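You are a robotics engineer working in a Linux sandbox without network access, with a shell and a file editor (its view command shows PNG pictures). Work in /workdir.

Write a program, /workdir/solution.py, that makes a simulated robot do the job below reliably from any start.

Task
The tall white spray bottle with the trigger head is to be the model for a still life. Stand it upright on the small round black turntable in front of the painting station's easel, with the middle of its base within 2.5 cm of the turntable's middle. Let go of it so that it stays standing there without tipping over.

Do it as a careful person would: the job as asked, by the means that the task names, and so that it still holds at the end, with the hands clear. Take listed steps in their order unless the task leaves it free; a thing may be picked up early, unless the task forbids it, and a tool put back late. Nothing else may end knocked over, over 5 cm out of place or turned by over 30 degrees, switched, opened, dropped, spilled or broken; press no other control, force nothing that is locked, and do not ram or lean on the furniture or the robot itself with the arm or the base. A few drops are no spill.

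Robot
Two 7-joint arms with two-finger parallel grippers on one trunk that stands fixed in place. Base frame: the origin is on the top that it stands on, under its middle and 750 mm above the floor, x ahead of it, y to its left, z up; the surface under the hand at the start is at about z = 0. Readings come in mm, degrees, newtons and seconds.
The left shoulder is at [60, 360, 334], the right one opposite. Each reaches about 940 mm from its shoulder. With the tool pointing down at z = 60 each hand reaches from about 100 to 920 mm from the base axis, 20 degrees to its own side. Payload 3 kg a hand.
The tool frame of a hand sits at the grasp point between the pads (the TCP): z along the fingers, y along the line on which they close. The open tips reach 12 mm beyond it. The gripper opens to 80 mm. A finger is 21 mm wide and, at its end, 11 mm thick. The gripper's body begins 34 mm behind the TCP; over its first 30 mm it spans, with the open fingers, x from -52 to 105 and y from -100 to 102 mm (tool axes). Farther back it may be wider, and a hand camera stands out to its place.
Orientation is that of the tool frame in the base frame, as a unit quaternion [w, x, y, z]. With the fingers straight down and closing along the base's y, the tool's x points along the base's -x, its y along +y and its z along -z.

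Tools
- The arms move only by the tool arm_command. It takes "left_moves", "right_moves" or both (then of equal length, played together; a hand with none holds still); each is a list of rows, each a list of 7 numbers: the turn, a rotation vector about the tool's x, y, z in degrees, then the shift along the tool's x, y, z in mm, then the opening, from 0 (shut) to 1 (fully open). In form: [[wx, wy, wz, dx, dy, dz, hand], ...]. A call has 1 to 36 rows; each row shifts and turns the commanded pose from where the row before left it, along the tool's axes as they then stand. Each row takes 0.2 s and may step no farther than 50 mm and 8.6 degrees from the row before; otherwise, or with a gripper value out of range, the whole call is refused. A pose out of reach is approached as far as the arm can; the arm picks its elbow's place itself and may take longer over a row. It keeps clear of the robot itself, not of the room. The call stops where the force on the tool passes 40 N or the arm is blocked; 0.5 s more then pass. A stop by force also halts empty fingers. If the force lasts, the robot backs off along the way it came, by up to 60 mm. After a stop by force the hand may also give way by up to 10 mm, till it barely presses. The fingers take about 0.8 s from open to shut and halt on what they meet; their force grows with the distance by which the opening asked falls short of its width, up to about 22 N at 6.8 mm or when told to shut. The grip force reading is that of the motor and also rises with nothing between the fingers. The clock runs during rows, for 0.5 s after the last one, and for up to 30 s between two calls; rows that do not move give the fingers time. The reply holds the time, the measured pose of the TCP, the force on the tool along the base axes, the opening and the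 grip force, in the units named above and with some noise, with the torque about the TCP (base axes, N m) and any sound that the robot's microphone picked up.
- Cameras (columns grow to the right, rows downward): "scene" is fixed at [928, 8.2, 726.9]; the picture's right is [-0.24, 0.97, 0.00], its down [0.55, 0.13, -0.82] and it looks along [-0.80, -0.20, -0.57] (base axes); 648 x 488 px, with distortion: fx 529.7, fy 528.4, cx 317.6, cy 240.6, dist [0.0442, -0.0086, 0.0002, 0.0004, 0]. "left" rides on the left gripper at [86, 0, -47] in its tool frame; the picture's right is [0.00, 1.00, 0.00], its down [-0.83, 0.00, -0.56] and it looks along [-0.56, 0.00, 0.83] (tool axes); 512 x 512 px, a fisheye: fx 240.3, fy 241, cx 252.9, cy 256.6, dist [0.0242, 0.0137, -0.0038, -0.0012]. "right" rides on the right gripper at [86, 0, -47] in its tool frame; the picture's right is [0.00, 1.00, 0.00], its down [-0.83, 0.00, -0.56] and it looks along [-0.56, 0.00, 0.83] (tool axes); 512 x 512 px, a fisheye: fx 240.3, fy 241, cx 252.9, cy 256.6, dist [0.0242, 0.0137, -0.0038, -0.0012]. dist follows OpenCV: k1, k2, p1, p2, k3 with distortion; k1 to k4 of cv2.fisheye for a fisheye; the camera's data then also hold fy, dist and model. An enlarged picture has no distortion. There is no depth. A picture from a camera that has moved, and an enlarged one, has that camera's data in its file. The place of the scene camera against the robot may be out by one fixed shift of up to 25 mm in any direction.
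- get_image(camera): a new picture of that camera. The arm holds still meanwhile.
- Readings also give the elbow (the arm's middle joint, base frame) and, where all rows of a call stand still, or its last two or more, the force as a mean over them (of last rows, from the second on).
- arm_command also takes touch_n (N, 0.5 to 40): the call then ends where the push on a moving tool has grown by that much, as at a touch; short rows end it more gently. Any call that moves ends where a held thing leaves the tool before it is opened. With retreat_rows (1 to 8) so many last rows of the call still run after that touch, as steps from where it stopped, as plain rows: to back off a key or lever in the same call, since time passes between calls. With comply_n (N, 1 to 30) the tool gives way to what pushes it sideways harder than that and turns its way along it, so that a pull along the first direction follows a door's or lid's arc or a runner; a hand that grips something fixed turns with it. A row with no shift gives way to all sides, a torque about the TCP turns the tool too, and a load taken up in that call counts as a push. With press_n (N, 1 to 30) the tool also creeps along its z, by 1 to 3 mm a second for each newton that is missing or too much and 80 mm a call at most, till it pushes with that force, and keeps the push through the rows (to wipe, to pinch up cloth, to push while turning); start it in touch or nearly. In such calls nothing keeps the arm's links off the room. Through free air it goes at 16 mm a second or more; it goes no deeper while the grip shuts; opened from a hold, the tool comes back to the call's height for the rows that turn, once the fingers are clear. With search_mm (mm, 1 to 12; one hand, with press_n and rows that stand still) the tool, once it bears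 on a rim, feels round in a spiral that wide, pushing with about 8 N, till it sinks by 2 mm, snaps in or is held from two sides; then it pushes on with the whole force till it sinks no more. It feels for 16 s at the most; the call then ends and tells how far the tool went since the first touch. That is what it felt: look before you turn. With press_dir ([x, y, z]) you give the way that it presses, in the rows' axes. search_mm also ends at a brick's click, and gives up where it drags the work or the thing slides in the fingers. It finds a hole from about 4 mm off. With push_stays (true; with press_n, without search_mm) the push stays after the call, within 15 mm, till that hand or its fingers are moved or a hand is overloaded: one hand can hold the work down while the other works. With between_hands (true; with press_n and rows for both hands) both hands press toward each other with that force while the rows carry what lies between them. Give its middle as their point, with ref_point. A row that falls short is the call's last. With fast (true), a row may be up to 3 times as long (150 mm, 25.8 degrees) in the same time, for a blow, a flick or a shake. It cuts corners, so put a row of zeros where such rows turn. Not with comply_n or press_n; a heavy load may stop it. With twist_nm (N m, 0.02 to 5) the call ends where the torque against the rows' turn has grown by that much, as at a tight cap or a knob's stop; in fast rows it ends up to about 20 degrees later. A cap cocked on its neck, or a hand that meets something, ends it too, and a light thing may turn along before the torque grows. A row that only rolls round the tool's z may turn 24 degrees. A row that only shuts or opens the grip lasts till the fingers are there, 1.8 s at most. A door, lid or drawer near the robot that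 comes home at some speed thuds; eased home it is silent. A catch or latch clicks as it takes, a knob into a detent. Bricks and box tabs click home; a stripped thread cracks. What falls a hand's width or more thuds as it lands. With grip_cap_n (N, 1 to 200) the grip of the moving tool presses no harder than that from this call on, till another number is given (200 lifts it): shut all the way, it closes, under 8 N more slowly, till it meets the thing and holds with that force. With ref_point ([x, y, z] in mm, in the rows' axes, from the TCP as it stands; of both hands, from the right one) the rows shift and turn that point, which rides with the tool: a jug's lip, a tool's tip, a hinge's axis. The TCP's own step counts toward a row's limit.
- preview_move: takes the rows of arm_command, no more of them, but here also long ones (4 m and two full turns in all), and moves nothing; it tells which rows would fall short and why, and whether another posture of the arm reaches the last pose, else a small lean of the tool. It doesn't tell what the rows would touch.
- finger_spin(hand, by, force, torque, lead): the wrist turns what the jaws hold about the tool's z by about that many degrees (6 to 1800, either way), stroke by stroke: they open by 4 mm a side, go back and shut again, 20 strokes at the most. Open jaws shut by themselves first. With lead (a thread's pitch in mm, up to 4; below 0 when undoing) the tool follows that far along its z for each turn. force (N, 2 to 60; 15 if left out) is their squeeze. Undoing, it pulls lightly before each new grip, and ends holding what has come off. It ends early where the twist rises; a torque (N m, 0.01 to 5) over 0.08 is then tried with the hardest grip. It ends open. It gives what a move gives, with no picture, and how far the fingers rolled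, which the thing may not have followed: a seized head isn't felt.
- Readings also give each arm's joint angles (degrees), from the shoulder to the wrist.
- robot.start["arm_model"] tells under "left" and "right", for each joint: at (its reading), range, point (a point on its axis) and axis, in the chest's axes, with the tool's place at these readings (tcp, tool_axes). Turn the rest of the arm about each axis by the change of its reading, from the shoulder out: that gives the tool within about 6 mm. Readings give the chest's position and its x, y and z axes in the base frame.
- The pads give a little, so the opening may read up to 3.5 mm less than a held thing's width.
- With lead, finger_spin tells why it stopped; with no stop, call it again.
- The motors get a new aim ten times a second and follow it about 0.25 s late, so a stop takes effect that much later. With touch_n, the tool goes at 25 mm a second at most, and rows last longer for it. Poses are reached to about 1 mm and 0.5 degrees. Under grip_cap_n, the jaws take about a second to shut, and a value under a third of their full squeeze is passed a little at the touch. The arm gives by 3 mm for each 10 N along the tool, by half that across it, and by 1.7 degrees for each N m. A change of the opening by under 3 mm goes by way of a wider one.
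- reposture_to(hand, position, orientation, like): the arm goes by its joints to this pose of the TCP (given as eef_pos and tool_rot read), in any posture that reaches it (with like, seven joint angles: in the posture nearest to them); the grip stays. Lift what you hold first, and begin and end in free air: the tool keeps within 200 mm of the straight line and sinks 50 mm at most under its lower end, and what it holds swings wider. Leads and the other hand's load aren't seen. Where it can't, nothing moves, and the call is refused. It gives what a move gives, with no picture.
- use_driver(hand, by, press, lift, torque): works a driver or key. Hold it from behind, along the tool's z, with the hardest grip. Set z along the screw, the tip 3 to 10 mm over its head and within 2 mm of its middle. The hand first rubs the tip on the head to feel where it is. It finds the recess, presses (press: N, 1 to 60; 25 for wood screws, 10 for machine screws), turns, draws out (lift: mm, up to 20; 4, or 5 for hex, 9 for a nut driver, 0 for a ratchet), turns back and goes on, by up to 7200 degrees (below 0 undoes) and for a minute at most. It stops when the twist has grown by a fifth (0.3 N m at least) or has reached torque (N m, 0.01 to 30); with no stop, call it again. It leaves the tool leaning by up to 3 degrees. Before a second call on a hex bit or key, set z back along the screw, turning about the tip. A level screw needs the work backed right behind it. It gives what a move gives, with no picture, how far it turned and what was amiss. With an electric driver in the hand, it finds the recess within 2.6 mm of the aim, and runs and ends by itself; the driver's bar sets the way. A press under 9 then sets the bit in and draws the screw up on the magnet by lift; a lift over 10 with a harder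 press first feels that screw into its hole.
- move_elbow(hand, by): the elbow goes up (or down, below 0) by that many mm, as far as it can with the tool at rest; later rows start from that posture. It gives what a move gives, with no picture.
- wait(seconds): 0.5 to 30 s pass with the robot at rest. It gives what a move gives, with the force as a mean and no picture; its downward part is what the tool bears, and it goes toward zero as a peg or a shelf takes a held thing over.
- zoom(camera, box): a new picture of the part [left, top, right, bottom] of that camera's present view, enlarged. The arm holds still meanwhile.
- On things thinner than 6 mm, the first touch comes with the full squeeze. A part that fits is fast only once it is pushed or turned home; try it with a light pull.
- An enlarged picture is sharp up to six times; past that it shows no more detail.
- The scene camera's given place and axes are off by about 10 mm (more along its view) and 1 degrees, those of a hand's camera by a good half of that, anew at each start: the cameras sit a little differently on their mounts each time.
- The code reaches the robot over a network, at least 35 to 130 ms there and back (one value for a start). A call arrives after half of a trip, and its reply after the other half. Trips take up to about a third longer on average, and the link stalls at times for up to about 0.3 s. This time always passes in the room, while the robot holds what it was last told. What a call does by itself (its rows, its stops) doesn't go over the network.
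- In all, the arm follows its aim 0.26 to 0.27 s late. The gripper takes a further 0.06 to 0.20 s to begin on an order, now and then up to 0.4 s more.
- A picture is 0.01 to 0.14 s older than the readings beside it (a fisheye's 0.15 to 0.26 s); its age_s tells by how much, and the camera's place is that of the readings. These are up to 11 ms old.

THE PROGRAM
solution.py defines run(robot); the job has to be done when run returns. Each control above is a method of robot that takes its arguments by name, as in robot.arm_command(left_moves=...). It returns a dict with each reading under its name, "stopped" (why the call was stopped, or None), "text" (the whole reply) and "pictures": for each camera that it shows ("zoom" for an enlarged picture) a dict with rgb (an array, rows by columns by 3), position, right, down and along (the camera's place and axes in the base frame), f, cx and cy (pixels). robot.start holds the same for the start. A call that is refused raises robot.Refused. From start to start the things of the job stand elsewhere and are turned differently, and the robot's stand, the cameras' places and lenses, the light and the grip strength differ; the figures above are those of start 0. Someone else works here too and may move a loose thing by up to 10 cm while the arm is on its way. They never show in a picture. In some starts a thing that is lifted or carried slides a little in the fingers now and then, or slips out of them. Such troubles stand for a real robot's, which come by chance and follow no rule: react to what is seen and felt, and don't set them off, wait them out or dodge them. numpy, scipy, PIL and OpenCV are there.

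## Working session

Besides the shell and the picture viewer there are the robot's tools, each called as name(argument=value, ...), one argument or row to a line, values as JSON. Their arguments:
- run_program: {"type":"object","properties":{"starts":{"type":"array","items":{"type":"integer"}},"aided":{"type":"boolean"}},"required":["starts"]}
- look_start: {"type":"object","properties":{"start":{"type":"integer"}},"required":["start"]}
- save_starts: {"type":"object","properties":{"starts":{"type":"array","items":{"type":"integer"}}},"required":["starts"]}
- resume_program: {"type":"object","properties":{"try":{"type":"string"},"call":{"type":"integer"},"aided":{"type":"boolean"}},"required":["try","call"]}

Start 0 reads:
clock: 0.0
left_eef_pos: [482.4, -53.5, 439.6]
left_tool_rot: [0.0, 0.0, 1.0, 0.0]
left_force: [-0.6, -0.2, 0.3]
left_torque: [-0.01, 0.01, -0.01]
left_grip_width: 80.0
left_gripper_force: 0.0
left_joint angles: [39.3, 5.1, 5.4, 96.3, -0.5, 78.6, 44.8]
left_elbow: [137.4, 285.7, 640.0]
right_eef_pos: [383.4, -490.2, 404.1]
right_tool_rot: [0.0, 0.0, 1.0, 0.0]
right_force: [-0.9, -0.2, -0.1]
right_torque: [0.0, 0.01, 0.02]
right_grip_width: 80.1
right_gripper_force: 0.0
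right_joint angles: [-18.6, -38.4, -2.7, 143.7, -1.7, 74.7, -20.3]
right_elbow: [-67.2, -321.5, 633.1]
chest position: [-0.0, 0.0, 334.0]
chest axes: [[1.0, 0.0004, 0.0], [-0.0004, 1.0, 0.0], [0.0, 0.0, 1.0]]
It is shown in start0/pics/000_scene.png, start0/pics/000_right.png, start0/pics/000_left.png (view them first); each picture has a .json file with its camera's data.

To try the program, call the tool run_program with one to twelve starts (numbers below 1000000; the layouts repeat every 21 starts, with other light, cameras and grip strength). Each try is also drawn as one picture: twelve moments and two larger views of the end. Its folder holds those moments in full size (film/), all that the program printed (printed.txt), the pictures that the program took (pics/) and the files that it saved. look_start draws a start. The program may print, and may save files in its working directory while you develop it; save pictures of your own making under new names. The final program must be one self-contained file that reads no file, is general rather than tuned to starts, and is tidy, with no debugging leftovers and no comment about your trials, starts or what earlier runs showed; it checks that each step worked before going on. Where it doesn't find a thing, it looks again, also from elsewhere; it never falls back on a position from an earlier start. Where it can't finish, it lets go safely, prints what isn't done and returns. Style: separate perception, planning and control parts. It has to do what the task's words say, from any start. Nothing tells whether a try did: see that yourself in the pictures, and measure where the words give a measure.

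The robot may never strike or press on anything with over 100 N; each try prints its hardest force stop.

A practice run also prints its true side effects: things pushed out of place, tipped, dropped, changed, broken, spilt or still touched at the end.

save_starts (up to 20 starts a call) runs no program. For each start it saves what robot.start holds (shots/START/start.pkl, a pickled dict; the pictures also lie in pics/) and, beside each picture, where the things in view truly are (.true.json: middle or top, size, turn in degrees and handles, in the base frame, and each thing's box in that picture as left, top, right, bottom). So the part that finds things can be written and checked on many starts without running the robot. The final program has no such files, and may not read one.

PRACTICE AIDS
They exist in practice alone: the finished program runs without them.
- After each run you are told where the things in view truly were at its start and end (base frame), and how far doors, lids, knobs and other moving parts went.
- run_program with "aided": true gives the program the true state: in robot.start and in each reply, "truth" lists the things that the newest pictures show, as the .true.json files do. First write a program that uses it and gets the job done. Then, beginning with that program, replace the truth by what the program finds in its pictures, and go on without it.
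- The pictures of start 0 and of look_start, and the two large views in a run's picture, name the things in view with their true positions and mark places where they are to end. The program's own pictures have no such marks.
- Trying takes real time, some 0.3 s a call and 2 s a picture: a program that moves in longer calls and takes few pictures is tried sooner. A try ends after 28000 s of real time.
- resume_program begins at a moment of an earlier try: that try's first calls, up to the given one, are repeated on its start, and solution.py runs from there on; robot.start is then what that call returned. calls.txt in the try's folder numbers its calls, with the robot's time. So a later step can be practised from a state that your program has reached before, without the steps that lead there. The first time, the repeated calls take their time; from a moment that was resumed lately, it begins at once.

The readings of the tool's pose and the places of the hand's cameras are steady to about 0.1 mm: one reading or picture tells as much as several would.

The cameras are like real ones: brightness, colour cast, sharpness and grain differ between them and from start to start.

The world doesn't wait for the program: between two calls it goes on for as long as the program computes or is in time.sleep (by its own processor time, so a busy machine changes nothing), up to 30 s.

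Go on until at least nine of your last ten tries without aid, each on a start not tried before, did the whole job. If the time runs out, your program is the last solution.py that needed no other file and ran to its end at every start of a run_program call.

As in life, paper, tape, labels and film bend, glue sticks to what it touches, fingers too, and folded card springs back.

```bash
cd /workdir; ls -laR . | head -50; cat start0/pics/*.json; nproc; python3 -c "import cv2, scipy, numpy; print(cv2.__version__, scipy.__version__, numpy.__version__)"; pip list 2>/dev/null
```

```text
.:
total 16
drwxr-xr-x  4 agent agent 4096 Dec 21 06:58 .
drwxr-xr-x 22 root  root  4096 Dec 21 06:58 ..
drwxr-xr-x  2 agent agent 4096 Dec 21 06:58 pics
drwxr-xr-x  3 agent agent 4096 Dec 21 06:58 start0

./pics:
total 8
drwxr-xr-x 2 agent agent 4096 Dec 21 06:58 .
drwxr-xr-x 4 agent agent 4096 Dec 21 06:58 ..

./start0:
total 12
drwxr-xr-x 3 agent agent 4096 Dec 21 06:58 .
drwxr-xr-x 4 agent agent 4096 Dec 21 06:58 ..
drwxr-xr-x 2 agent agent 4096 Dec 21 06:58 pics

./start0/pics:
total 1088
drwxr-xr-x 2 agent agent   4096 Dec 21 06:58 .
drwxr-xr-x 3 agent agent   4096 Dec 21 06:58 ..
-rw-r--r-- 1 agent agent    269 Jan  1  1970 000_left.json
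-rw-r--r-- 1 agent agent 349598 Jan  1  1970 000_left.png
-rw-r--r-- 1 agent agent    269 Jan  1  1970 000_right.json
-rw-r--r-- 1 agent agent 319000 Jan  1  1970 000_right.png
-rw-r--r-- 1 agent agent    269 Jan  1  1970 000_scene.json
-rw-r--r-- 1 agent agent 420448 Jan  1  1970 000_scene.png
{"position": [396.9, -53.3, 487.1], "right": [-0.0013, 1.0, 0.0011], "down": [0.8266, 0.0005, 0.5628], "along": [0.5628, 0.0016, -0.8266], "f": 240.3, "cx": 252.9, "cy": 256.6, "fy": 241.0, "dist": [0.0242, 0.0137, -0.0038, -0.0012], "model": "fisheye", "age_s": 0.201}{"position": [297.7, -489.8, 451.7], "right": [-0.0014, 1.0, 0.001], "down": [0.8266, 0.0006, 0.5629], "along": [0.5629, 0.0016, -0.8266], "f": 240.3, "cx": 252.9, "cy": 256.6, "fy": 241.0, "dist": [0.0242, 0.0137, -0.0038, -0.0012], "model": "fisheye", "age_s": 0.172}{"position": [928.0, 8.2, 726.9], "right": [-0.2366, 0.9716, 0.0], "down": [0.549, 0.1337, -0.825], "along": [-0.8016, -0.1952, -0.5651], "f": 529.7, "cx": 317.6, "cy": 240.6, "fy": 528.4, "dist": [0.0442, -0.0086, 0.0002, 0.0004, 0], "model": "radial", "age_s": 0.024}2
4.12.0 1.16.1 2.3.5
```

View /workdir/start0/pics/000_scene.png

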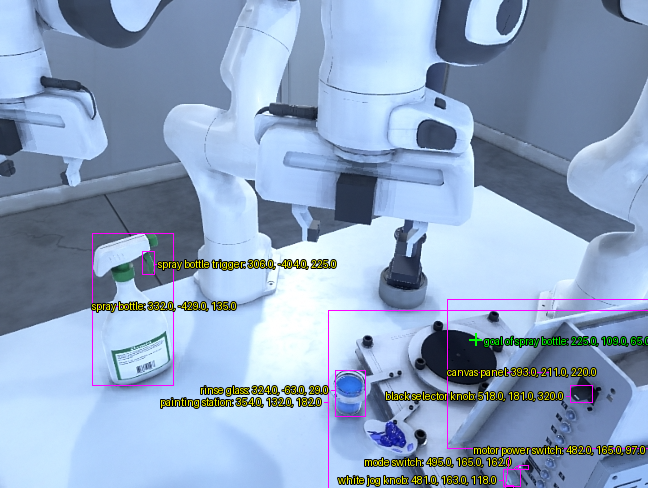

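View /workdir/start0/pics/000_left.png

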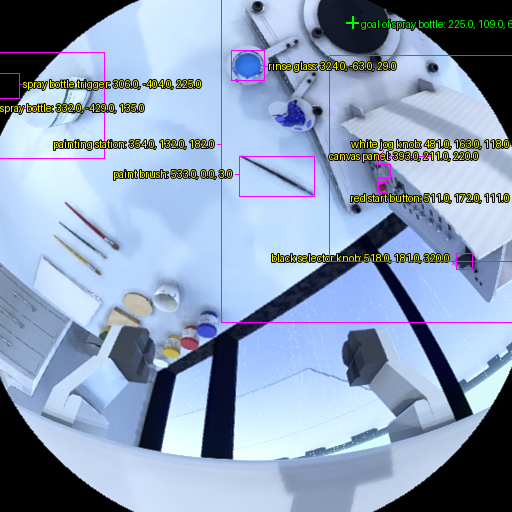

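View /workdir/start0/pics/000_right.png

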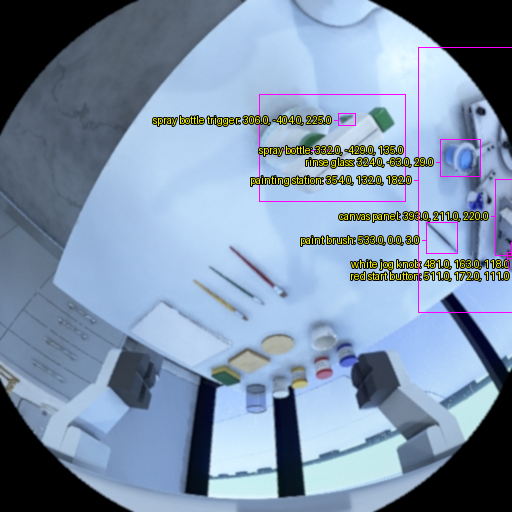

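save_starts(
  starts=[0,1,2,3,4,5,6,7,8,9,10,11,12,13,14,15,16,17,18,19],
)

```text
shots/0: start.pkl, pics/000_scene.true.json, pics/000_right.true.json, pics/000_left.true.json
shots/1: start.pkl, pics/000_scene.true.json, pics/000_right.true.json, pics/000_left.true.json
shots/2: start.pkl, pics/000_scene.true.json, pics/000_right.true.json, pics/000_left.true.json
shots/3: start.pkl, pics/000_scene.true.json, pics/000_right.true.json, pics/000_left.true.json
shots/4: start.pkl, pics/000_scene.true.json, pics/000_right.true.json, pics/000_left.true.json
shots/5: start.pkl, pics/000_scene.true.json, pics/000_right.true.json, pics/000_left.true.json
shots/6: start.pkl, pics/000_scene.true.json, pics/000_right.true.json, pics/000_left.true.json
shots/7: start.pkl, pics/000_scene.true.json, pics/000_right.true.json, pics/000_left.true.json
shots/8: start.pkl, pics/000_scene.true.json, pics/000_right.true.json, pics/000_left.true.json
shots/9: start.pkl, pics/000_scene.true.json, pics/000_right.true.json, pics/000_left.true.json
shots/10: start.pkl, pics/000_scene.true.json, pics/000_right.true.json, pics/000_left.true.json
shots/11: start.pkl, pics/000_scene.true.json, pics/000_right.true.json, pics/000_left.true.json
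shots/12: start.pkl, pics/000_scene.true.json, pics/000_right.true.json, pics/000_left.true.json
shots/13: start.pkl, pics/000_scene.true.json, pics/000_right.true.json, pics/000_left.true.json
shots/14: start.pkl, pics/000_scene.true.json, pics/000_right.true.json, pics/000_left.true.json
shots/15: start.pkl, pics/000_scene.true.json, pics/000_right.true.json, pics/000_left.true.json
shots/16: start.pkl, pics/000_scene.true.json, pics/000_right.true.json, pics/000_left.true.json
shots/17: start.pkl, pics/000_scene.true.json, pics/000_right.true.json, pics/000_left.true.json
shots/18: start.pkl, pics/000_scene.true.json, pics/000_right.true.json, pics/000_left.true.json
shots/19: start.pkl, pics/000_scene.true.json, pics/000_right.true.json, pics/000_left.true.json
```

```bash
cd /workdir; ls shots/0 shots/0/pics; cat shots/0/pics/000_scene.true.json; echo; python3 -c "
import pickle
d=pickle.load(open('shots/0/start.pkl','rb'))
for k,v in d.items():
    if k=='pictures':
        for c,p in v.items(): print(c,{a:(b if a!='rgb' else b.shape) for a,b in p.items()})
    else: print(k,repr(v))
"
```

```text
shots/0:
pics
start.pkl

shots/0/pics:
000_left.json
000_left.png
000_left.true.json
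000_right.json
000_right.png
000_right.true.json
000_scene.json
000_scene.png
000_scene.true.json
{"time_s": 0.0, "things": [{"name": "spray bottle", "centre": [332.0, -429.0, 135.0], "size": [111.0, 58.0, 270.0], "yaw": -45.0, "tilt": 0, "foot_top_z": [0.0, 270.0], "box": [92, 233, 173, 385]}, {"name": "turntable", "top": [225.0, 109.0, 65.0], "size": [88.0, 88.0], "yaw": -45.0}, {"name": "spray bottle trigger", "centre": [306.0, -404.0, 225.0], "handles": [[301.0, -399.0, 220.0]], "moves": "turns", "axis": [-0.71, -0.71, 0.0], "pivot": [309.0, -406.0, 248.0], "now": -0.0, "shut_open": [0.0, 20.0], "box": [142, 251, 154, 274]}, {"name": "black selector knob", "centre": [518.0, 181.0, 320.0], "handles": [[519.0, 179.0, 320.0]], "moves": "turns", "axis": [-0.5, 0.87, 0.0], "pivot": [514.0, 188.0, 320.0], "now": 160.0, "shut_open": [0.0, 280.0], "box": [570, 385, 592, 402]}, {"name": "mode switch", "centre": [495.0, 165.0, 162.0], "moves": "turns", "axis": [-0.87, -0.5, 0.0], "pivot": [491.0, 171.0, 159.0], "now": 22.0, "shut_open": [-22.0, 22.0], "box": [518, 465, 528, 469]}, {"name": "canvas panel", "centre": [393.0, 211.0, 220.0], "size": [229.0, 305.0, 4.0], "yaw": -60.0, "tilt": 75, "foot_top_z": [72.0, 368.0], "box": [447, 299, 653, 448]}, {"name": "white jog knob", "centre": [481.0, 163.0, 118.0], "handles": [[482.0, 162.0, 118.0]], "moves": "turns", "axis": [-0.5, 0.87, 0.0], "pivot": [478.0, 168.0, 118.0], "now": -0.0, "shut_open": [-90.0, 90.0], "box": [503, 469, 520, 486]}, {"name": "red start button", "centre": [511.0, 172.0, 111.0], "moves": "slides", "axis": [-0.5, 0.87, 0.0], "now": -0.0, "shut_open": [0.0, 3.0]}, {"name": "motor power switch", "centre": [482.0, 165.0, 97.0], "moves": "slides", "axis": [0.0, 0.0, 1.0], "now": 5.0, "shut_open": [0.0, 5.0], "box":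 [505, 485, 513, 490]}, {"name": "painting station", "centre": [354.0, 132.0, 182.0], "size": [376.0, 448.0, 364.0], "yaw": -60.0, "tilt": 0, "foot_top_z": [0.0, 365.0], "box": [328, 310, 653, 493]}, {"name": "paint brush", "centre": [533.0, 0.0, 3.0], "size": [175.0, 7.0, 7.0], "yaw": 63.0, "tilt": 1, "foot_top_z": [-2.0, 8.0]}, {"name": "rinse glass", "centre": [324.0, -63.0, 29.0], "size": [50.0, 49.0, 58.0], "yaw": -60.0, "tilt": 0, "foot_top_z": [0.0, 58.0], "box": [335, 370, 365, 416]}]}
stopped None
text 'clock: 0.0\nleft_eef_pos: [482.4, -53.5, 439.6]\nleft_tool_rot: [0.0, 0.0, 1.0, 0.0]\nleft_force: [-0.6, -0.2, 0.3]\nleft_torque: [-0.01, 0.01, -0.01]\nleft_grip_width: 80.0\nleft_gripper_force: 0.0\nleft_joint angles: [39.3, 5.1, 5.4, 96.3, -0.5, 78.6, 44.8]\nleft_elbow: [137.4, 285.7, 640.0]\nright_eef_pos: [383.4, -490.2, 404.1]\nright_tool_rot: [0.0, 0.0, 1.0, 0.0]\nright_force: [-0.9, -0.2, -0.1]\nright_torque: [0.0, 0.01, 0.02]\nright_grip_width: 80.1\nright_gripper_force: 0.0\nright_joint angles: [-18.6, -38.4, -2.7, 143.7, -1.7, 74.7, -20.3]\nright_elbow: [-67.2, -321.5, 633.1]\nchest position: [-0.0, 0.0, 334.0]\nchest axes: [[1.0, 0.0004, 0.0], [-0.0004, 1.0, 0.0], [0.0, 0.0, 1.0]]'
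clock 0.0
left_eef_pos [482.4, -53.5, 439.6]
left_tool_rot [0.0, 0.0, 1.0, 0.0]
left_force [-0.6, -0.2, 0.3]
left_torque [-0.01, 0.01, -0.01]
left_grip_width 80.0
left_gripper_force 0.0
left_joint angles [39.3, 5.1, 5.4, 96.3, -0.5, 78.6, 44.8]
left_elbow [137.4, 285.7, 640.0]
right_eef_pos [383.4, -490.2, 404.1]
right_tool_rot [0.0, 0.0, 1.0, 0.0]
right_force [-0.9, -0.2, -0.1]
right_torque [0.0, 0.01, 0.02]
right_grip_width 80.1
right_gripper_force 0.0
right_joint angles [-18.6, -38.4, -2.7, 143.7, -1.7, 74.7, -20.3]
right_elbow [-67.2, -321.5, 633.1]
chest position [-0.0, 0.0, 334.0]
chest axes [[1.0, 0.0004, 0.0], [-0.0004, 1.0, 0.0], [0.0, 0.0, 1.0]]
scene {'position': array([928. ,   8.2, 726.9]), 'right': array([-0.2366,  0.9716,  0.    ]), 'down': array([ 0.549 ,  0.1337, -0.825 ]), 'along': array([-0.8016, -0.1952, -0.5651]), 'f': 529.7, 'cx': 317.6, 'cy': 240.6, 'fy': 528.4, 'dist': array([ 0.0442, -0.0086,  0.0002,  0.0004,  0.    ]), 'model': 'radial', 'age_s': 0.024, 'rgb': (488, 648, 3)}
right {'position': array([ 297.7, -489.8,  451.7]), 'right': array([-0.0014,  1.    ,  0.001 ]), 'down': array([8.266e-01, 6.000e-04, 5.629e-01]), 'along': array([ 0.5629,  0.0016, -0.8266]), 'f': 240.3, 'cx': 252.9, 'cy': 256.6, 'fy': 241.0, 'dist': array([ 0.0242,  0.0137, -0.0038, -0.0012]), 'model': 'fisheye', 'age_s': 0.172, 'rgb': (512, 512, 3)}
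left {'position': array([396.9, -53.3, 487.1]), 'right': array([-0.0013,  1.    ,  0.0011]), 'down': array([8.266e-01, 5.000e-04, 5.628e-01]), 'along': array([ 0.5628,  0.0016, -0.8266]), 'f': 240.3, 'cx': 252.9, 'cy': 256.6, 'fy': 241.0, 'dist': array([ 0.0242,  0.0137, -0.0038, -0.0012]), 'model': 'fisheye', 'age_s': 0.201, 'rgb': (512, 512, 3)}
arm_model {'left': {'at': [39.32, 5.12, 5.35, 96.27, -0.49, 78.63, 44.76], 'range': [[-164.0, 164.0], [-99.0, 99.0], [-164.0, 164.0], [6.0, 174.0], [-164.0, 164.0], [-33.0, 179.0], [-209.0, 119.0]], 'point': [[60.0, 360.0, 0.0], [60.0, 360.0, 0.0], [81.8, 342.1, 314.8], [140.3, 284.3, 307.4], [419.7, 8.4, 312.6], [419.7, 8.4, 312.6], [482.2, -53.6, 205.6]], 'axis': [[0.0, 0.0, -1.0], [0.6336, 0.7737, 0.0], [-0.0691, 0.0566, -0.996], [0.7027, 0.7114, -0.0083], [-0.6963, 0.6901, 0.1972], [0.7039, 0.7103, 0.0], [0.0, 0.0, 1.0]], 'slides': [False, False, False, False, False, False, False], 'tcp': [482.2, -53.6, 105.6], 'tool_axes': [[-1.0, -0.0003, 0.0], [-0.0003, 1.0, 0.0], [0.0, 0.0, -1.0]]}, 'right': {'at': [-18.62, -38.43, -2.68, 143.7, -1.73, 74.73, -20.29], 'range': [[-164.0, 164.0], [-99.0, 99.0], [-164.0, 164.0], [6.0, 174.0], [-164.0, 164.0], [-33.0, 179.0], [-209.0, 119.0]], 'point': [[60.0, -360.0, 0.0], [60.0, -360.0, 0.0], [-126.1, -297.3, 247.6], [-66.2, -321.6, 298.8], [300.8, -459.7, 277.1], [300.8, -459.7, 277.1], [383.3, -490.2, 170.1]], 'axis': [[0.0, 0.0, 1.0], [0.3193, 0.9476, 0.0], [-0.589, 0.1985, 0.7833], [0.3538, 0.9349, 0.0291], [0.9049, -0.3342, -0.2637], [0.3465, 0.9381, 0.0], [-0.0002, 0.0001, -1.0]], 'slides': [False, False, False, False, False, False, False], 'tcp': [383.3, -490.2, 70.1], 'tool_axes': [[-1.0, -0.0004, 0.0002], [-0.0004, 1.0, 0.0001], [-0.0002, 0.0001, -1.0]]}}
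```

save_starts(
  starts=[20,21,22,23,24,25,26,27,28,29,30,31,32,33,34,35,36,37,38,39],
)

```text
shots/20: start.pkl, pics/000_scene.true.json, pics/000_right.true.json, pics/000_left.true.json
shots/21: start.pkl, pics/000_scene.true.json, pics/000_right.true.json, pics/000_left.true.json
shots/22: start.pkl, pics/000_scene.true.json, pics/000_right.true.json, pics/000_left.true.json
shots/23: start.pkl, pics/000_scene.true.json, pics/000_right.true.json, pics/000_left.true.json
shots/24: start.pkl, pics/000_scene.true.json, pics/000_right.true.json, pics/000_left.true.json
shots/25: start.pkl, pics/000_scene.true.json, pics/000_right.true.json, pics/000_left.true.json
shots/26: start.pkl, pics/000_scene.true.json, pics/000_right.true.json, pics/000_left.true.json
shots/27: start.pkl, pics/000_scene.true.json, pics/000_right.true.json, pics/000_left.true.json
shots/28: start.pkl, pics/000_scene.true.json, pics/000_right.true.json, pics/000_left.true.json
shots/29: start.pkl, pics/000_scene.true.json, pics/000_right.true.json, pics/000_left.true.json
shots/30: start.pkl, pics/000_scene.true.json, pics/000_right.true.json, pics/000_left.true.json
shots/31: start.pkl, pics/000_scene.true.json, pics/000_right.true.json, pics/000_left.true.json
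shots/32: start.pkl, pics/000_scene.true.json, pics/000_right.true.json, pics/000_left.true.json
shots/33: start.pkl, pics/000_scene.true.json, pics/000_right.true.json, pics/000_left.true.json
shots/34: start.pkl, pics/000_scene.true.json, pics/000_right.true.json, pics/000_left.true.json
shots/35: start.pkl, pics/000_scene.true.json, pics/000_right.true.json, pics/000_left.true.json
shots/36: start.pkl, pics/000_scene.true.json, pics/000_right.true.json, pics/000_left.true.json
shots/37: start.pkl, pics/000_scene.true.json, pics/000_right.true.json, pics/000_left.true.json
shots/38: start.pkl, pics/000_scene.true.json, pics/000_right.true.json, pics/000_left.true.json
shots/39: start.pkl, pics/000_scene.true.json, pics/000_right.true.json, pics/000_left.true.json
```

```bash
cd /workdir; mkdir -p tmp; cat > tools_sheet.py <<'E'
import pickle, json, numpy as np, cv2
from PIL import Image
def things(s):
    T={}
    for c in ['scene','left','right']:
        for t in json.load(open(f'shots/{s}/pics/000_{c}.true.json'))['things']:
            T.setdefault(t['name'],t)
    return T
if __name__=='__main__':
    for s in range(40):
        d=pickle.load(open(f'shots/{s}/start.pkl','rb')); T=things(s)
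        b=T.get('spray bottle',{}); t=T.get('turntable',{}); p=T.get('painting station',{}); tr=T.get('spray bottle trigger',{})
        print(s,'B',b.get('centre'),b.get('size'),b.get('yaw'),'trig',tr.get('centre'),'TT',t.get('top'),t.get('size'),'PS',p.get('centre'),p.get('yaw'),'L',d['left_eef_pos'],'R',d['right_eef_pos'],d['chest position'], d['pictures']['scene']['position'])
    for k in range(0,21,6):
        ims=[]
        for s in range(k,k+6):
            d=pickle.load(open(f'shots/{s}/start.pkl','rb'))
            im=d['pictures']['scene']['rgb'].copy()
            cv2.putText(im,str(s),(10,30),0,1,(255,0,0),2)
            ims.append(im)
        Image.fromarray(np.vstack([np.hstack(ims[:3]),np.hstack(ims[3:])])).save(f'tmp/sheet{k}.png')
E
python3 tools_sheet.py; python3 -c "
from tools_sheet import *
n=set()
for s in range(40): n|=set(things(s))
print(n)"
```

```text
0 B [332.0, -429.0, 135.0] [111.0, 58.0, 270.0] -45.0 trig [306.0, -404.0, 225.0] TT [225.0, 109.0, 65.0] [88.0, 88.0] PS [354.0, 132.0, 182.0] -60.0 L [482.4, -53.5, 439.6] R [383.4, -490.2, 404.1] [-0.0, 0.0, 334.0] [928.    8.2 726.9]
1 B [13.0, -149.0, 135.0] [111.0, 58.0, 270.0] -90.0 trig None TT [436.0, -82.0, 65.0] [88.0, 88.0] PS [544.0, -158.0, 182.0] -105.0 L [521.5, -79.1, 396.2] R [334.6, -442.6, 341.5] [0.0, -0.2, 334.1] [398.7 447.4 692.7]
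2 B [186.0, -259.0, 135.0] [111.0, 58.0, 270.0] -90.0 trig [186.0, -223.0, 225.0] TT [436.0, 168.0, 65.0] [88.0, 88.0] PS [544.0, 92.0, 182.0] -105.0 L [548.1, 143.7, 437.8] R [459.8, -275.8, 357.5] [-0.0, 0.1, 334.1] [ 832.2 -662.8 1054.2]
3 B [35.0, 143.0, 135.0] [111.0, 58.0, 270.0] -90.0 trig [35.0, 180.0, 225.0] TT [436.0, 218.0, 65.0] [88.0, 88.0] PS [544.0, 142.0, 182.0] -105.0 L [322.2, 457.0, 421.1] R [553.5, 82.9, 380.5] [0.1, -0.1, 334.0] [833.4 237.4 811.5]
4 B [-14.0, -183.0, 135.0] [111.0, 58.0, 270.0] -90.0 trig None TT [436.0, 168.0, 65.0] [88.0, 88.0] PS [544.0, 92.0, 182.0] -105.0 L [442.7, 505.0, 408.1] R [554.3, 26.4, 392.8] [-0.0, 0.1, 334.1] [ 106.     3.5 1108.2]
5 B [214.0, 130.0, 135.0] [111.0, 58.0, 270.0] -90.0 trig [214.0, 167.0, 225.0] TT [436.0, 168.0, 65.0] [88.0, 88.0] PS [544.0, 92.0, 182.0] -105.0 L [436.3, 482.6, 439.7] R [484.1, 31.8, 426.4] [-0.1, -0.3, 333.9] [112.7 827.7 777. ]
6 B [213.0, -240.0, 135.0] [111.0, 58.0, 270.0] -90.0 trig None TT [436.0, 118.0, 65.0] [88.0, 88.0] PS [544.0, 42.0, 182.0] -105.0 L [582.7, 78.9, 340.7] R [533.8, -333.8, 381.8] [-0.3, 0.1, 334.0] [ 154.3 -719.1  713.6]
7 B [108.0, -57.0, 135.0] [111.0, 58.0, 270.0] -90.0 trig None TT [436.0, 168.0, 65.0] [88.0, 88.0] PS [544.0, 92.0, 182.0] -105.0 L [526.8, 430.0, 365.6] R [621.4, -142.3, 350.7] [-0.2, -0.1, 333.8] [1298.3  416.4  855.6]
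8 B [144.0, -27.0, 135.0] [111.0, 58.0, 270.0] -90.0 trig [144.0, 10.0, 225.0] TT [436.0, 118.0, 65.0] [88.0, 88.0] PS [544.0, 42.0, 182.0] -105.0 L [576.5, 317.5, 380.8] R [478.8, -79.3, 404.9] [0.0, -0.1, 334.1] [116.3 817.1 675.4]
9 B [57.0, -149.0, 135.0] [111.0, 58.0, 270.0] -90.0 trig None TT [436.0, 18.0, 65.0] [88.0, 88.0] PS [544.0, -58.0, 182.0] -105.0 L [480.8, 64.8, 421.7] R [540.6, -432.7, 350.0] [0.0, -0.2, 334.1] [232.1 548.7 728.4]
10 B [102.0, -56.0, 135.0] [111.0, 58.0, 270.0] -90.0 trig None TT [436.0, 18.0, 65.0] [88.0, 88.0] PS [544.0, -58.0, 182.0] -105.0 L [521.2, 207.6, 352.3] R [617.1, -248.3, 388.4] [0.1, -0.1, 334.0] [ 398.6 -763.4  686.8]
11 B [-19.0, -190.0, 135.0] [111.0, 58.0, 270.0] -90.0 trig None TT [436.0, 118.0, 65.0] [88.0, 88.0] PS [544.0, 42.0, 182.0] -105.0 L [555.1, 389.6, 342.8] R [650.7, -122.9, 375.0] [-0.0, -0.1, 334.0] [  62.2  131.9 1090.9]
12 B [172.0, -138.0, 135.0] [111.0, 58.0, 270.0] -90.0 trig [172.0, -102.0, 225.0] TT [436.0, 118.0, 65.0] [88.0, 88.0] PS [544.0, 42.0, 182.0] -105.0 L [522.7, 250.6, 332.9] R [540.4, -288.5, 386.3] [-0.0, 0.1, 333.9] [124.8 681.7 709.2]
13 B [83.0, -177.0, 135.0] [111.0, 58.0, 270.0] -90.0 trig [83.0, -140.0, 225.0] TT [436.0, 168.0, 65.0] [88.0, 88.0] PS [544.0, 92.0, 182.0] -105.0 L [493.4, 148.2, 405.1] R [455.4, -244.0, 336.9] [0.0, 0.1, 334.0] [249.5 676.3 664.8]
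14 B [-109.0, -79.0, 135.0] [111.0, 58.0, 270.0] -90.0 trig None TT [386.0, 118.0, 65.0] [88.0, 88.0] PS [494.0, 42.0, 182.0] -105.0 L [536.7, 425.8, 427.6] R [644.5, -86.9, 363.7] [-0.0, 0.0, 334.0] [ -79.1  220.4 1082.9]
15 B [41.0, -183.0, 135.0] [111.0, 58.0, 270.0] -90.0 trig [41.0, -147.0, 225.0] TT [436.0, -182.0, 65.0] [88.0, 88.0] PS [544.0, -258.0, 182.0] -105.0 L [485.2, -4.3, 374.1] R [374.0, -401.1, 384.4] [0.0, -0.1, 334.1] [ 849.1 -234.8  679.4]
16 B [110.0, -88.0, 135.0] [111.0, 58.0, 270.0] -90.0 trig [110.0, -52.0, 225.0] TT [436.0, 118.0, 65.0] [88.0, 88.0] PS [544.0, 42.0, 182.0] -105.0 L [585.6, 329.8, 427.7] R [508.7, -192.0, 352.8] [0.0, 0.1, 333.9] [1313.7  225.8 1469.5]
17 B [131.0, -33.0, 135.0] [111.0, 58.0, 270.0] -90.0 trig None TT [386.0, 118.0, 65.0] [88.0, 88.0] PS [494.0, 42.0, 182.0] -105.0 L [469.9, 353.2, 331.2] R [582.3, -95.3, 381.7] [-0.1, 0.2, 333.9] [ 420.5 -528.9  750. ]
18 B [109.0, -43.0, 135.0] [111.0, 58.0, 270.0] -90.0 trig None TT [436.0, 118.0, 65.0] [88.0, 88.0] PS [544.0, 42.0, 182.0] -105.0 L [531.7, 304.5, 432.5] R [641.3, -241.6, 414.8] [0.1, 0.0, 334.0] [207.1 826.6 701.2]
19 B [247.0, -320.0, 135.0] [111.0, 58.0, 270.0] -90.0 trig [247.0, -283.0, 225.0] TT [436.0, 118.0, 65.0] [88.0, 88.0] PS [544.0, 42.0, 182.0] -105.0 L [484.9, 18.8, 419.0] R [471.2, -374.0, 371.0] [0.1, -0.0, 334.0] [195.1 576.9 668.3]
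20 B [170.0, 11.0, 135.0] [111.0, 58.0, 270.0] -90.0 trig [170.0, 48.0, 225.0] TT [436.0, 118.0, 65.0] [88.0, 88.0] PS [544.0, 42.0, 182.0] -105.0 L [482.9, 288.5, 414.7] R [620.9, -61.4, 393.6] [0.1, -0.0, 333.9] [1271.5  373.   814.5]
21 B [332.0, -429.0, 135.0] [111.0, 58.0, 270.0] -45.0 trig [306.0, -404.0, 225.0] TT [225.0, 109.0, 65.0] [88.0, 88.0] PS [354.0, 132.0, 182.0] -60.0 L [568.0, -101.8, 362.2] R [397.2, -495.2, 356.0] [-0.1, 0.1, 334.0] [-490.9 -695.7 1002.5]
22 B [13.0, -149.0, 135.0] [111.0, 58.0, 270.0] -90.0 trig None TT [436.0, -82.0, 65.0] [88.0, 88.0] PS [544.0, -158.0, 182.0] -105.0 L [521.0, -17.7, 385.1] R [426.6, -447.3, 378.6] [0.1, -0.2, 333.8] [ 883.2 -171.   677.6]
23 B [186.0, -259.0, 135.0] [111.0, 58.0, 270.0] -90.0 trig [186.0, -223.0, 225.0] TT [436.0, 168.0, 65.0] [88.0, 88.0] PS [544.0, 92.0, 182.0] -105.0 L [535.7, 100.6, 405.6] R [463.8, -280.3, 367.8] [0.0, -0.0, 334.1] [ 762.7  344.8 1171.2]
24 B [35.0, 144.0, 135.0] [111.0, 58.0, 270.0] -90.0 trig None TT [436.0, 218.0, 65.0] [88.0, 88.0] PS [544.0, 142.0, 182.0] -105.0 L [455.6, 493.7, 407.9] R [557.2, 96.7, 342.7] [-0.1, 0.1, 333.9] [-640.6 1209.5 1228.7]
25 B [-14.0, -183.0, 135.0] [111.0, 58.0, 270.0] -90.0 trig None TT [436.0, 168.0, 65.0] [88.0, 88.0] PS [544.0, 92.0, 182.0] -105.0 L [461.9, 487.8, 409.6] R [481.6, -58.2, 404.6] [0.1, -0.1, 334.0] [ 442.1  150.7 1102.8]
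26 B [214.0, 130.0, 135.0] [111.0, 58.0, 270.0] -90.0 trig [214.0, 167.0, 225.0] TT [436.0, 168.0, 65.0] [88.0, 88.0] PS [544.0, 92.0, 182.0] -105.0 L [389.5, 482.5, 367.5] R [597.6, 24.0, 342.5] [-0.1, -0.1, 333.9] [789.2 661.2 735. ]
27 B [213.0, -239.0, 135.0] [111.0, 58.0, 270.0] -90.0 trig [213.0, -203.0, 225.0] TT [436.0, 118.0, 65.0] [88.0, 88.0] PS [544.0, 42.0, 182.0] -105.0 L [552.9, 87.6, 333.1] R [538.6, -321.8, 393.9] [-0.1, 0.1, 334.2] [156.2 603.4 671.7]
28 B [108.0, -57.0, 135.0] [111.0, 58.0, 270.0] -90.0 trig None TT [436.0, 168.0, 65.0] [88.0, 88.0] PS [544.0, 92.0, 182.0] -105.0 L [451.0, 257.8, 425.0] R [646.8, -147.9, 412.6] [0.1, -0.1, 333.9] [846.8 133.9 900.7]
29 B [144.0, -27.0, 135.0] [111.0, 58.0, 270.0] -90.0 trig [144.0, 10.0, 225.0] TT [436.0, 118.0, 65.0] [88.0, 88.0] PS [544.0, 42.0, 182.0] -105.0 L [491.2, 247.3, 357.7] R [682.5, -130.7, 370.8] [-0.1, -0.2, 334.0] [1250.8  367.6  925.4]
30 B [57.0, -150.0, 135.0] [111.0, 58.0, 270.0] -90.0 trig None TT [436.0, 18.0, 65.0] [88.0, 88.0] PS [544.0, -58.0, 182.0] -105.0 L [549.7, 105.8, 339.1] R [460.3, -291.7, 381.3] [0.0, 0.0, 334.1] [ 708.9 -609.7  649.4]
31 B [102.0, -57.0, 135.0] [111.0, 58.0, 270.0] -90.0 trig None TT [436.0, 18.0, 65.0] [88.0, 88.0] PS [544.0, -58.0, 182.0] -105.0 L [667.9, 176.5, 427.2] R [464.4, -239.8, 392.0] [-0.1, -0.2, 333.9] [ 938.1 -120.7  839.7]
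32 B [-19.0, -190.0, 135.0] [111.0, 58.0, 270.0] -90.0 trig None TT [436.0, 118.0, 65.0] [88.0, 88.0] PS [544.0, 42.0, 182.0] -105.0 L [526.7, 441.0, 359.2] R [575.8, -76.9, 379.0] [0.1, 0.2, 334.0] [  60.6  144.4 1089.5]
33 B [172.0, -139.0, 135.0] [111.0, 58.0, 270.0] -90.0 trig [172.0, -102.0, 225.0] TT [436.0, 118.0, 65.0] [88.0, 88.0] PS [544.0, 42.0, 182.0] -105.0 L [556.3, 249.9, 334.9] R [477.6, -205.3, 387.1] [-0.1, 0.2, 334.1] [-506.8  992.8 1221.2]
34 B [83.0, -176.0, 135.0] [111.0, 58.0, 270.0] -90.0 trig None TT [436.0, 168.0, 65.0] [88.0, 88.0] PS [544.0, 92.0, 182.0] -105.0 L [528.4, 225.7, 368.5] R [507.8, -245.4, 378.7] [0.0, -0.1, 334.2] [ 743.8 -665.7 1081.4]
35 B [-109.0, -79.0, 135.0] [111.0, 58.0, 270.0] -90.0 trig None TT [386.0, 118.0, 65.0] [88.0, 88.0] PS [494.0, 42.0, 182.0] -105.0 L [467.9, 328.8, 437.9] R [607.7, -38.2, 397.8] [0.1, 0.0, 334.0] [ -92.7  213.2 1038.4]
36 B [41.0, -183.0, 135.0] [111.0, 58.0, 270.0] -90.0 trig None TT [436.0, -182.0, 65.0] [88.0, 88.0] PS [544.0, -258.0, 182.0] -105.0 L [545.5, -17.1, 355.4] R [344.8, -467.5, 395.9] [-0.0, 0.1, 334.0] [ 674.2 -361.4  934.9]
37 B [110.0, -89.0, 135.0] [111.0, 58.0, 270.0] -90.0 trig None TT [436.0, 118.0, 65.0] [88.0, 88.0] PS [544.0, 42.0, 182.0] -105.0 L [569.3, 226.9, 357.5] R [614.9, -265.3, 438.6] [0.1, 0.1, 334.1] [ 656.6 -683.2  688. ]
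38 B [131.0, -33.0, 135.0] [111.0, 58.0, 270.0] -90.0 trig [131.0, 4.0, 225.0] TT [386.0, 118.0, 65.0] [88.0, 88.0] PS [494.0, 42.0, 182.0] -105.0 L [543.6, 379.2, 378.2] R [509.7, -110.8, 384.6] [0.0, 0.1, 333.8] [860.1 121.9 791.2]
39 B [109.0, -43.0, 135.0] [111.0, 58.0, 270.0] -90.0 trig None TT [436.0, 118.0, 65.0] [88.0, 88.0] PS [544.0, 42.0, 182.0] -105.0 L [567.7, 386.9, 330.4] R [527.6, -153.4, 422.2] [-0.1, -0.0, 334.1] [677.8 407.2 921.8]
{'spray bottle', 'mode switch', 'motor power switch', 'black selector knob', 'painting station', 'white jog knob', 'blue lid', 'flat brush', 'red start button', 'spray bottle trigger', 'canvas panel', 'black turntable', 'rinse glass', 'paint brush', 'turntable', 'mixing cup'}
```

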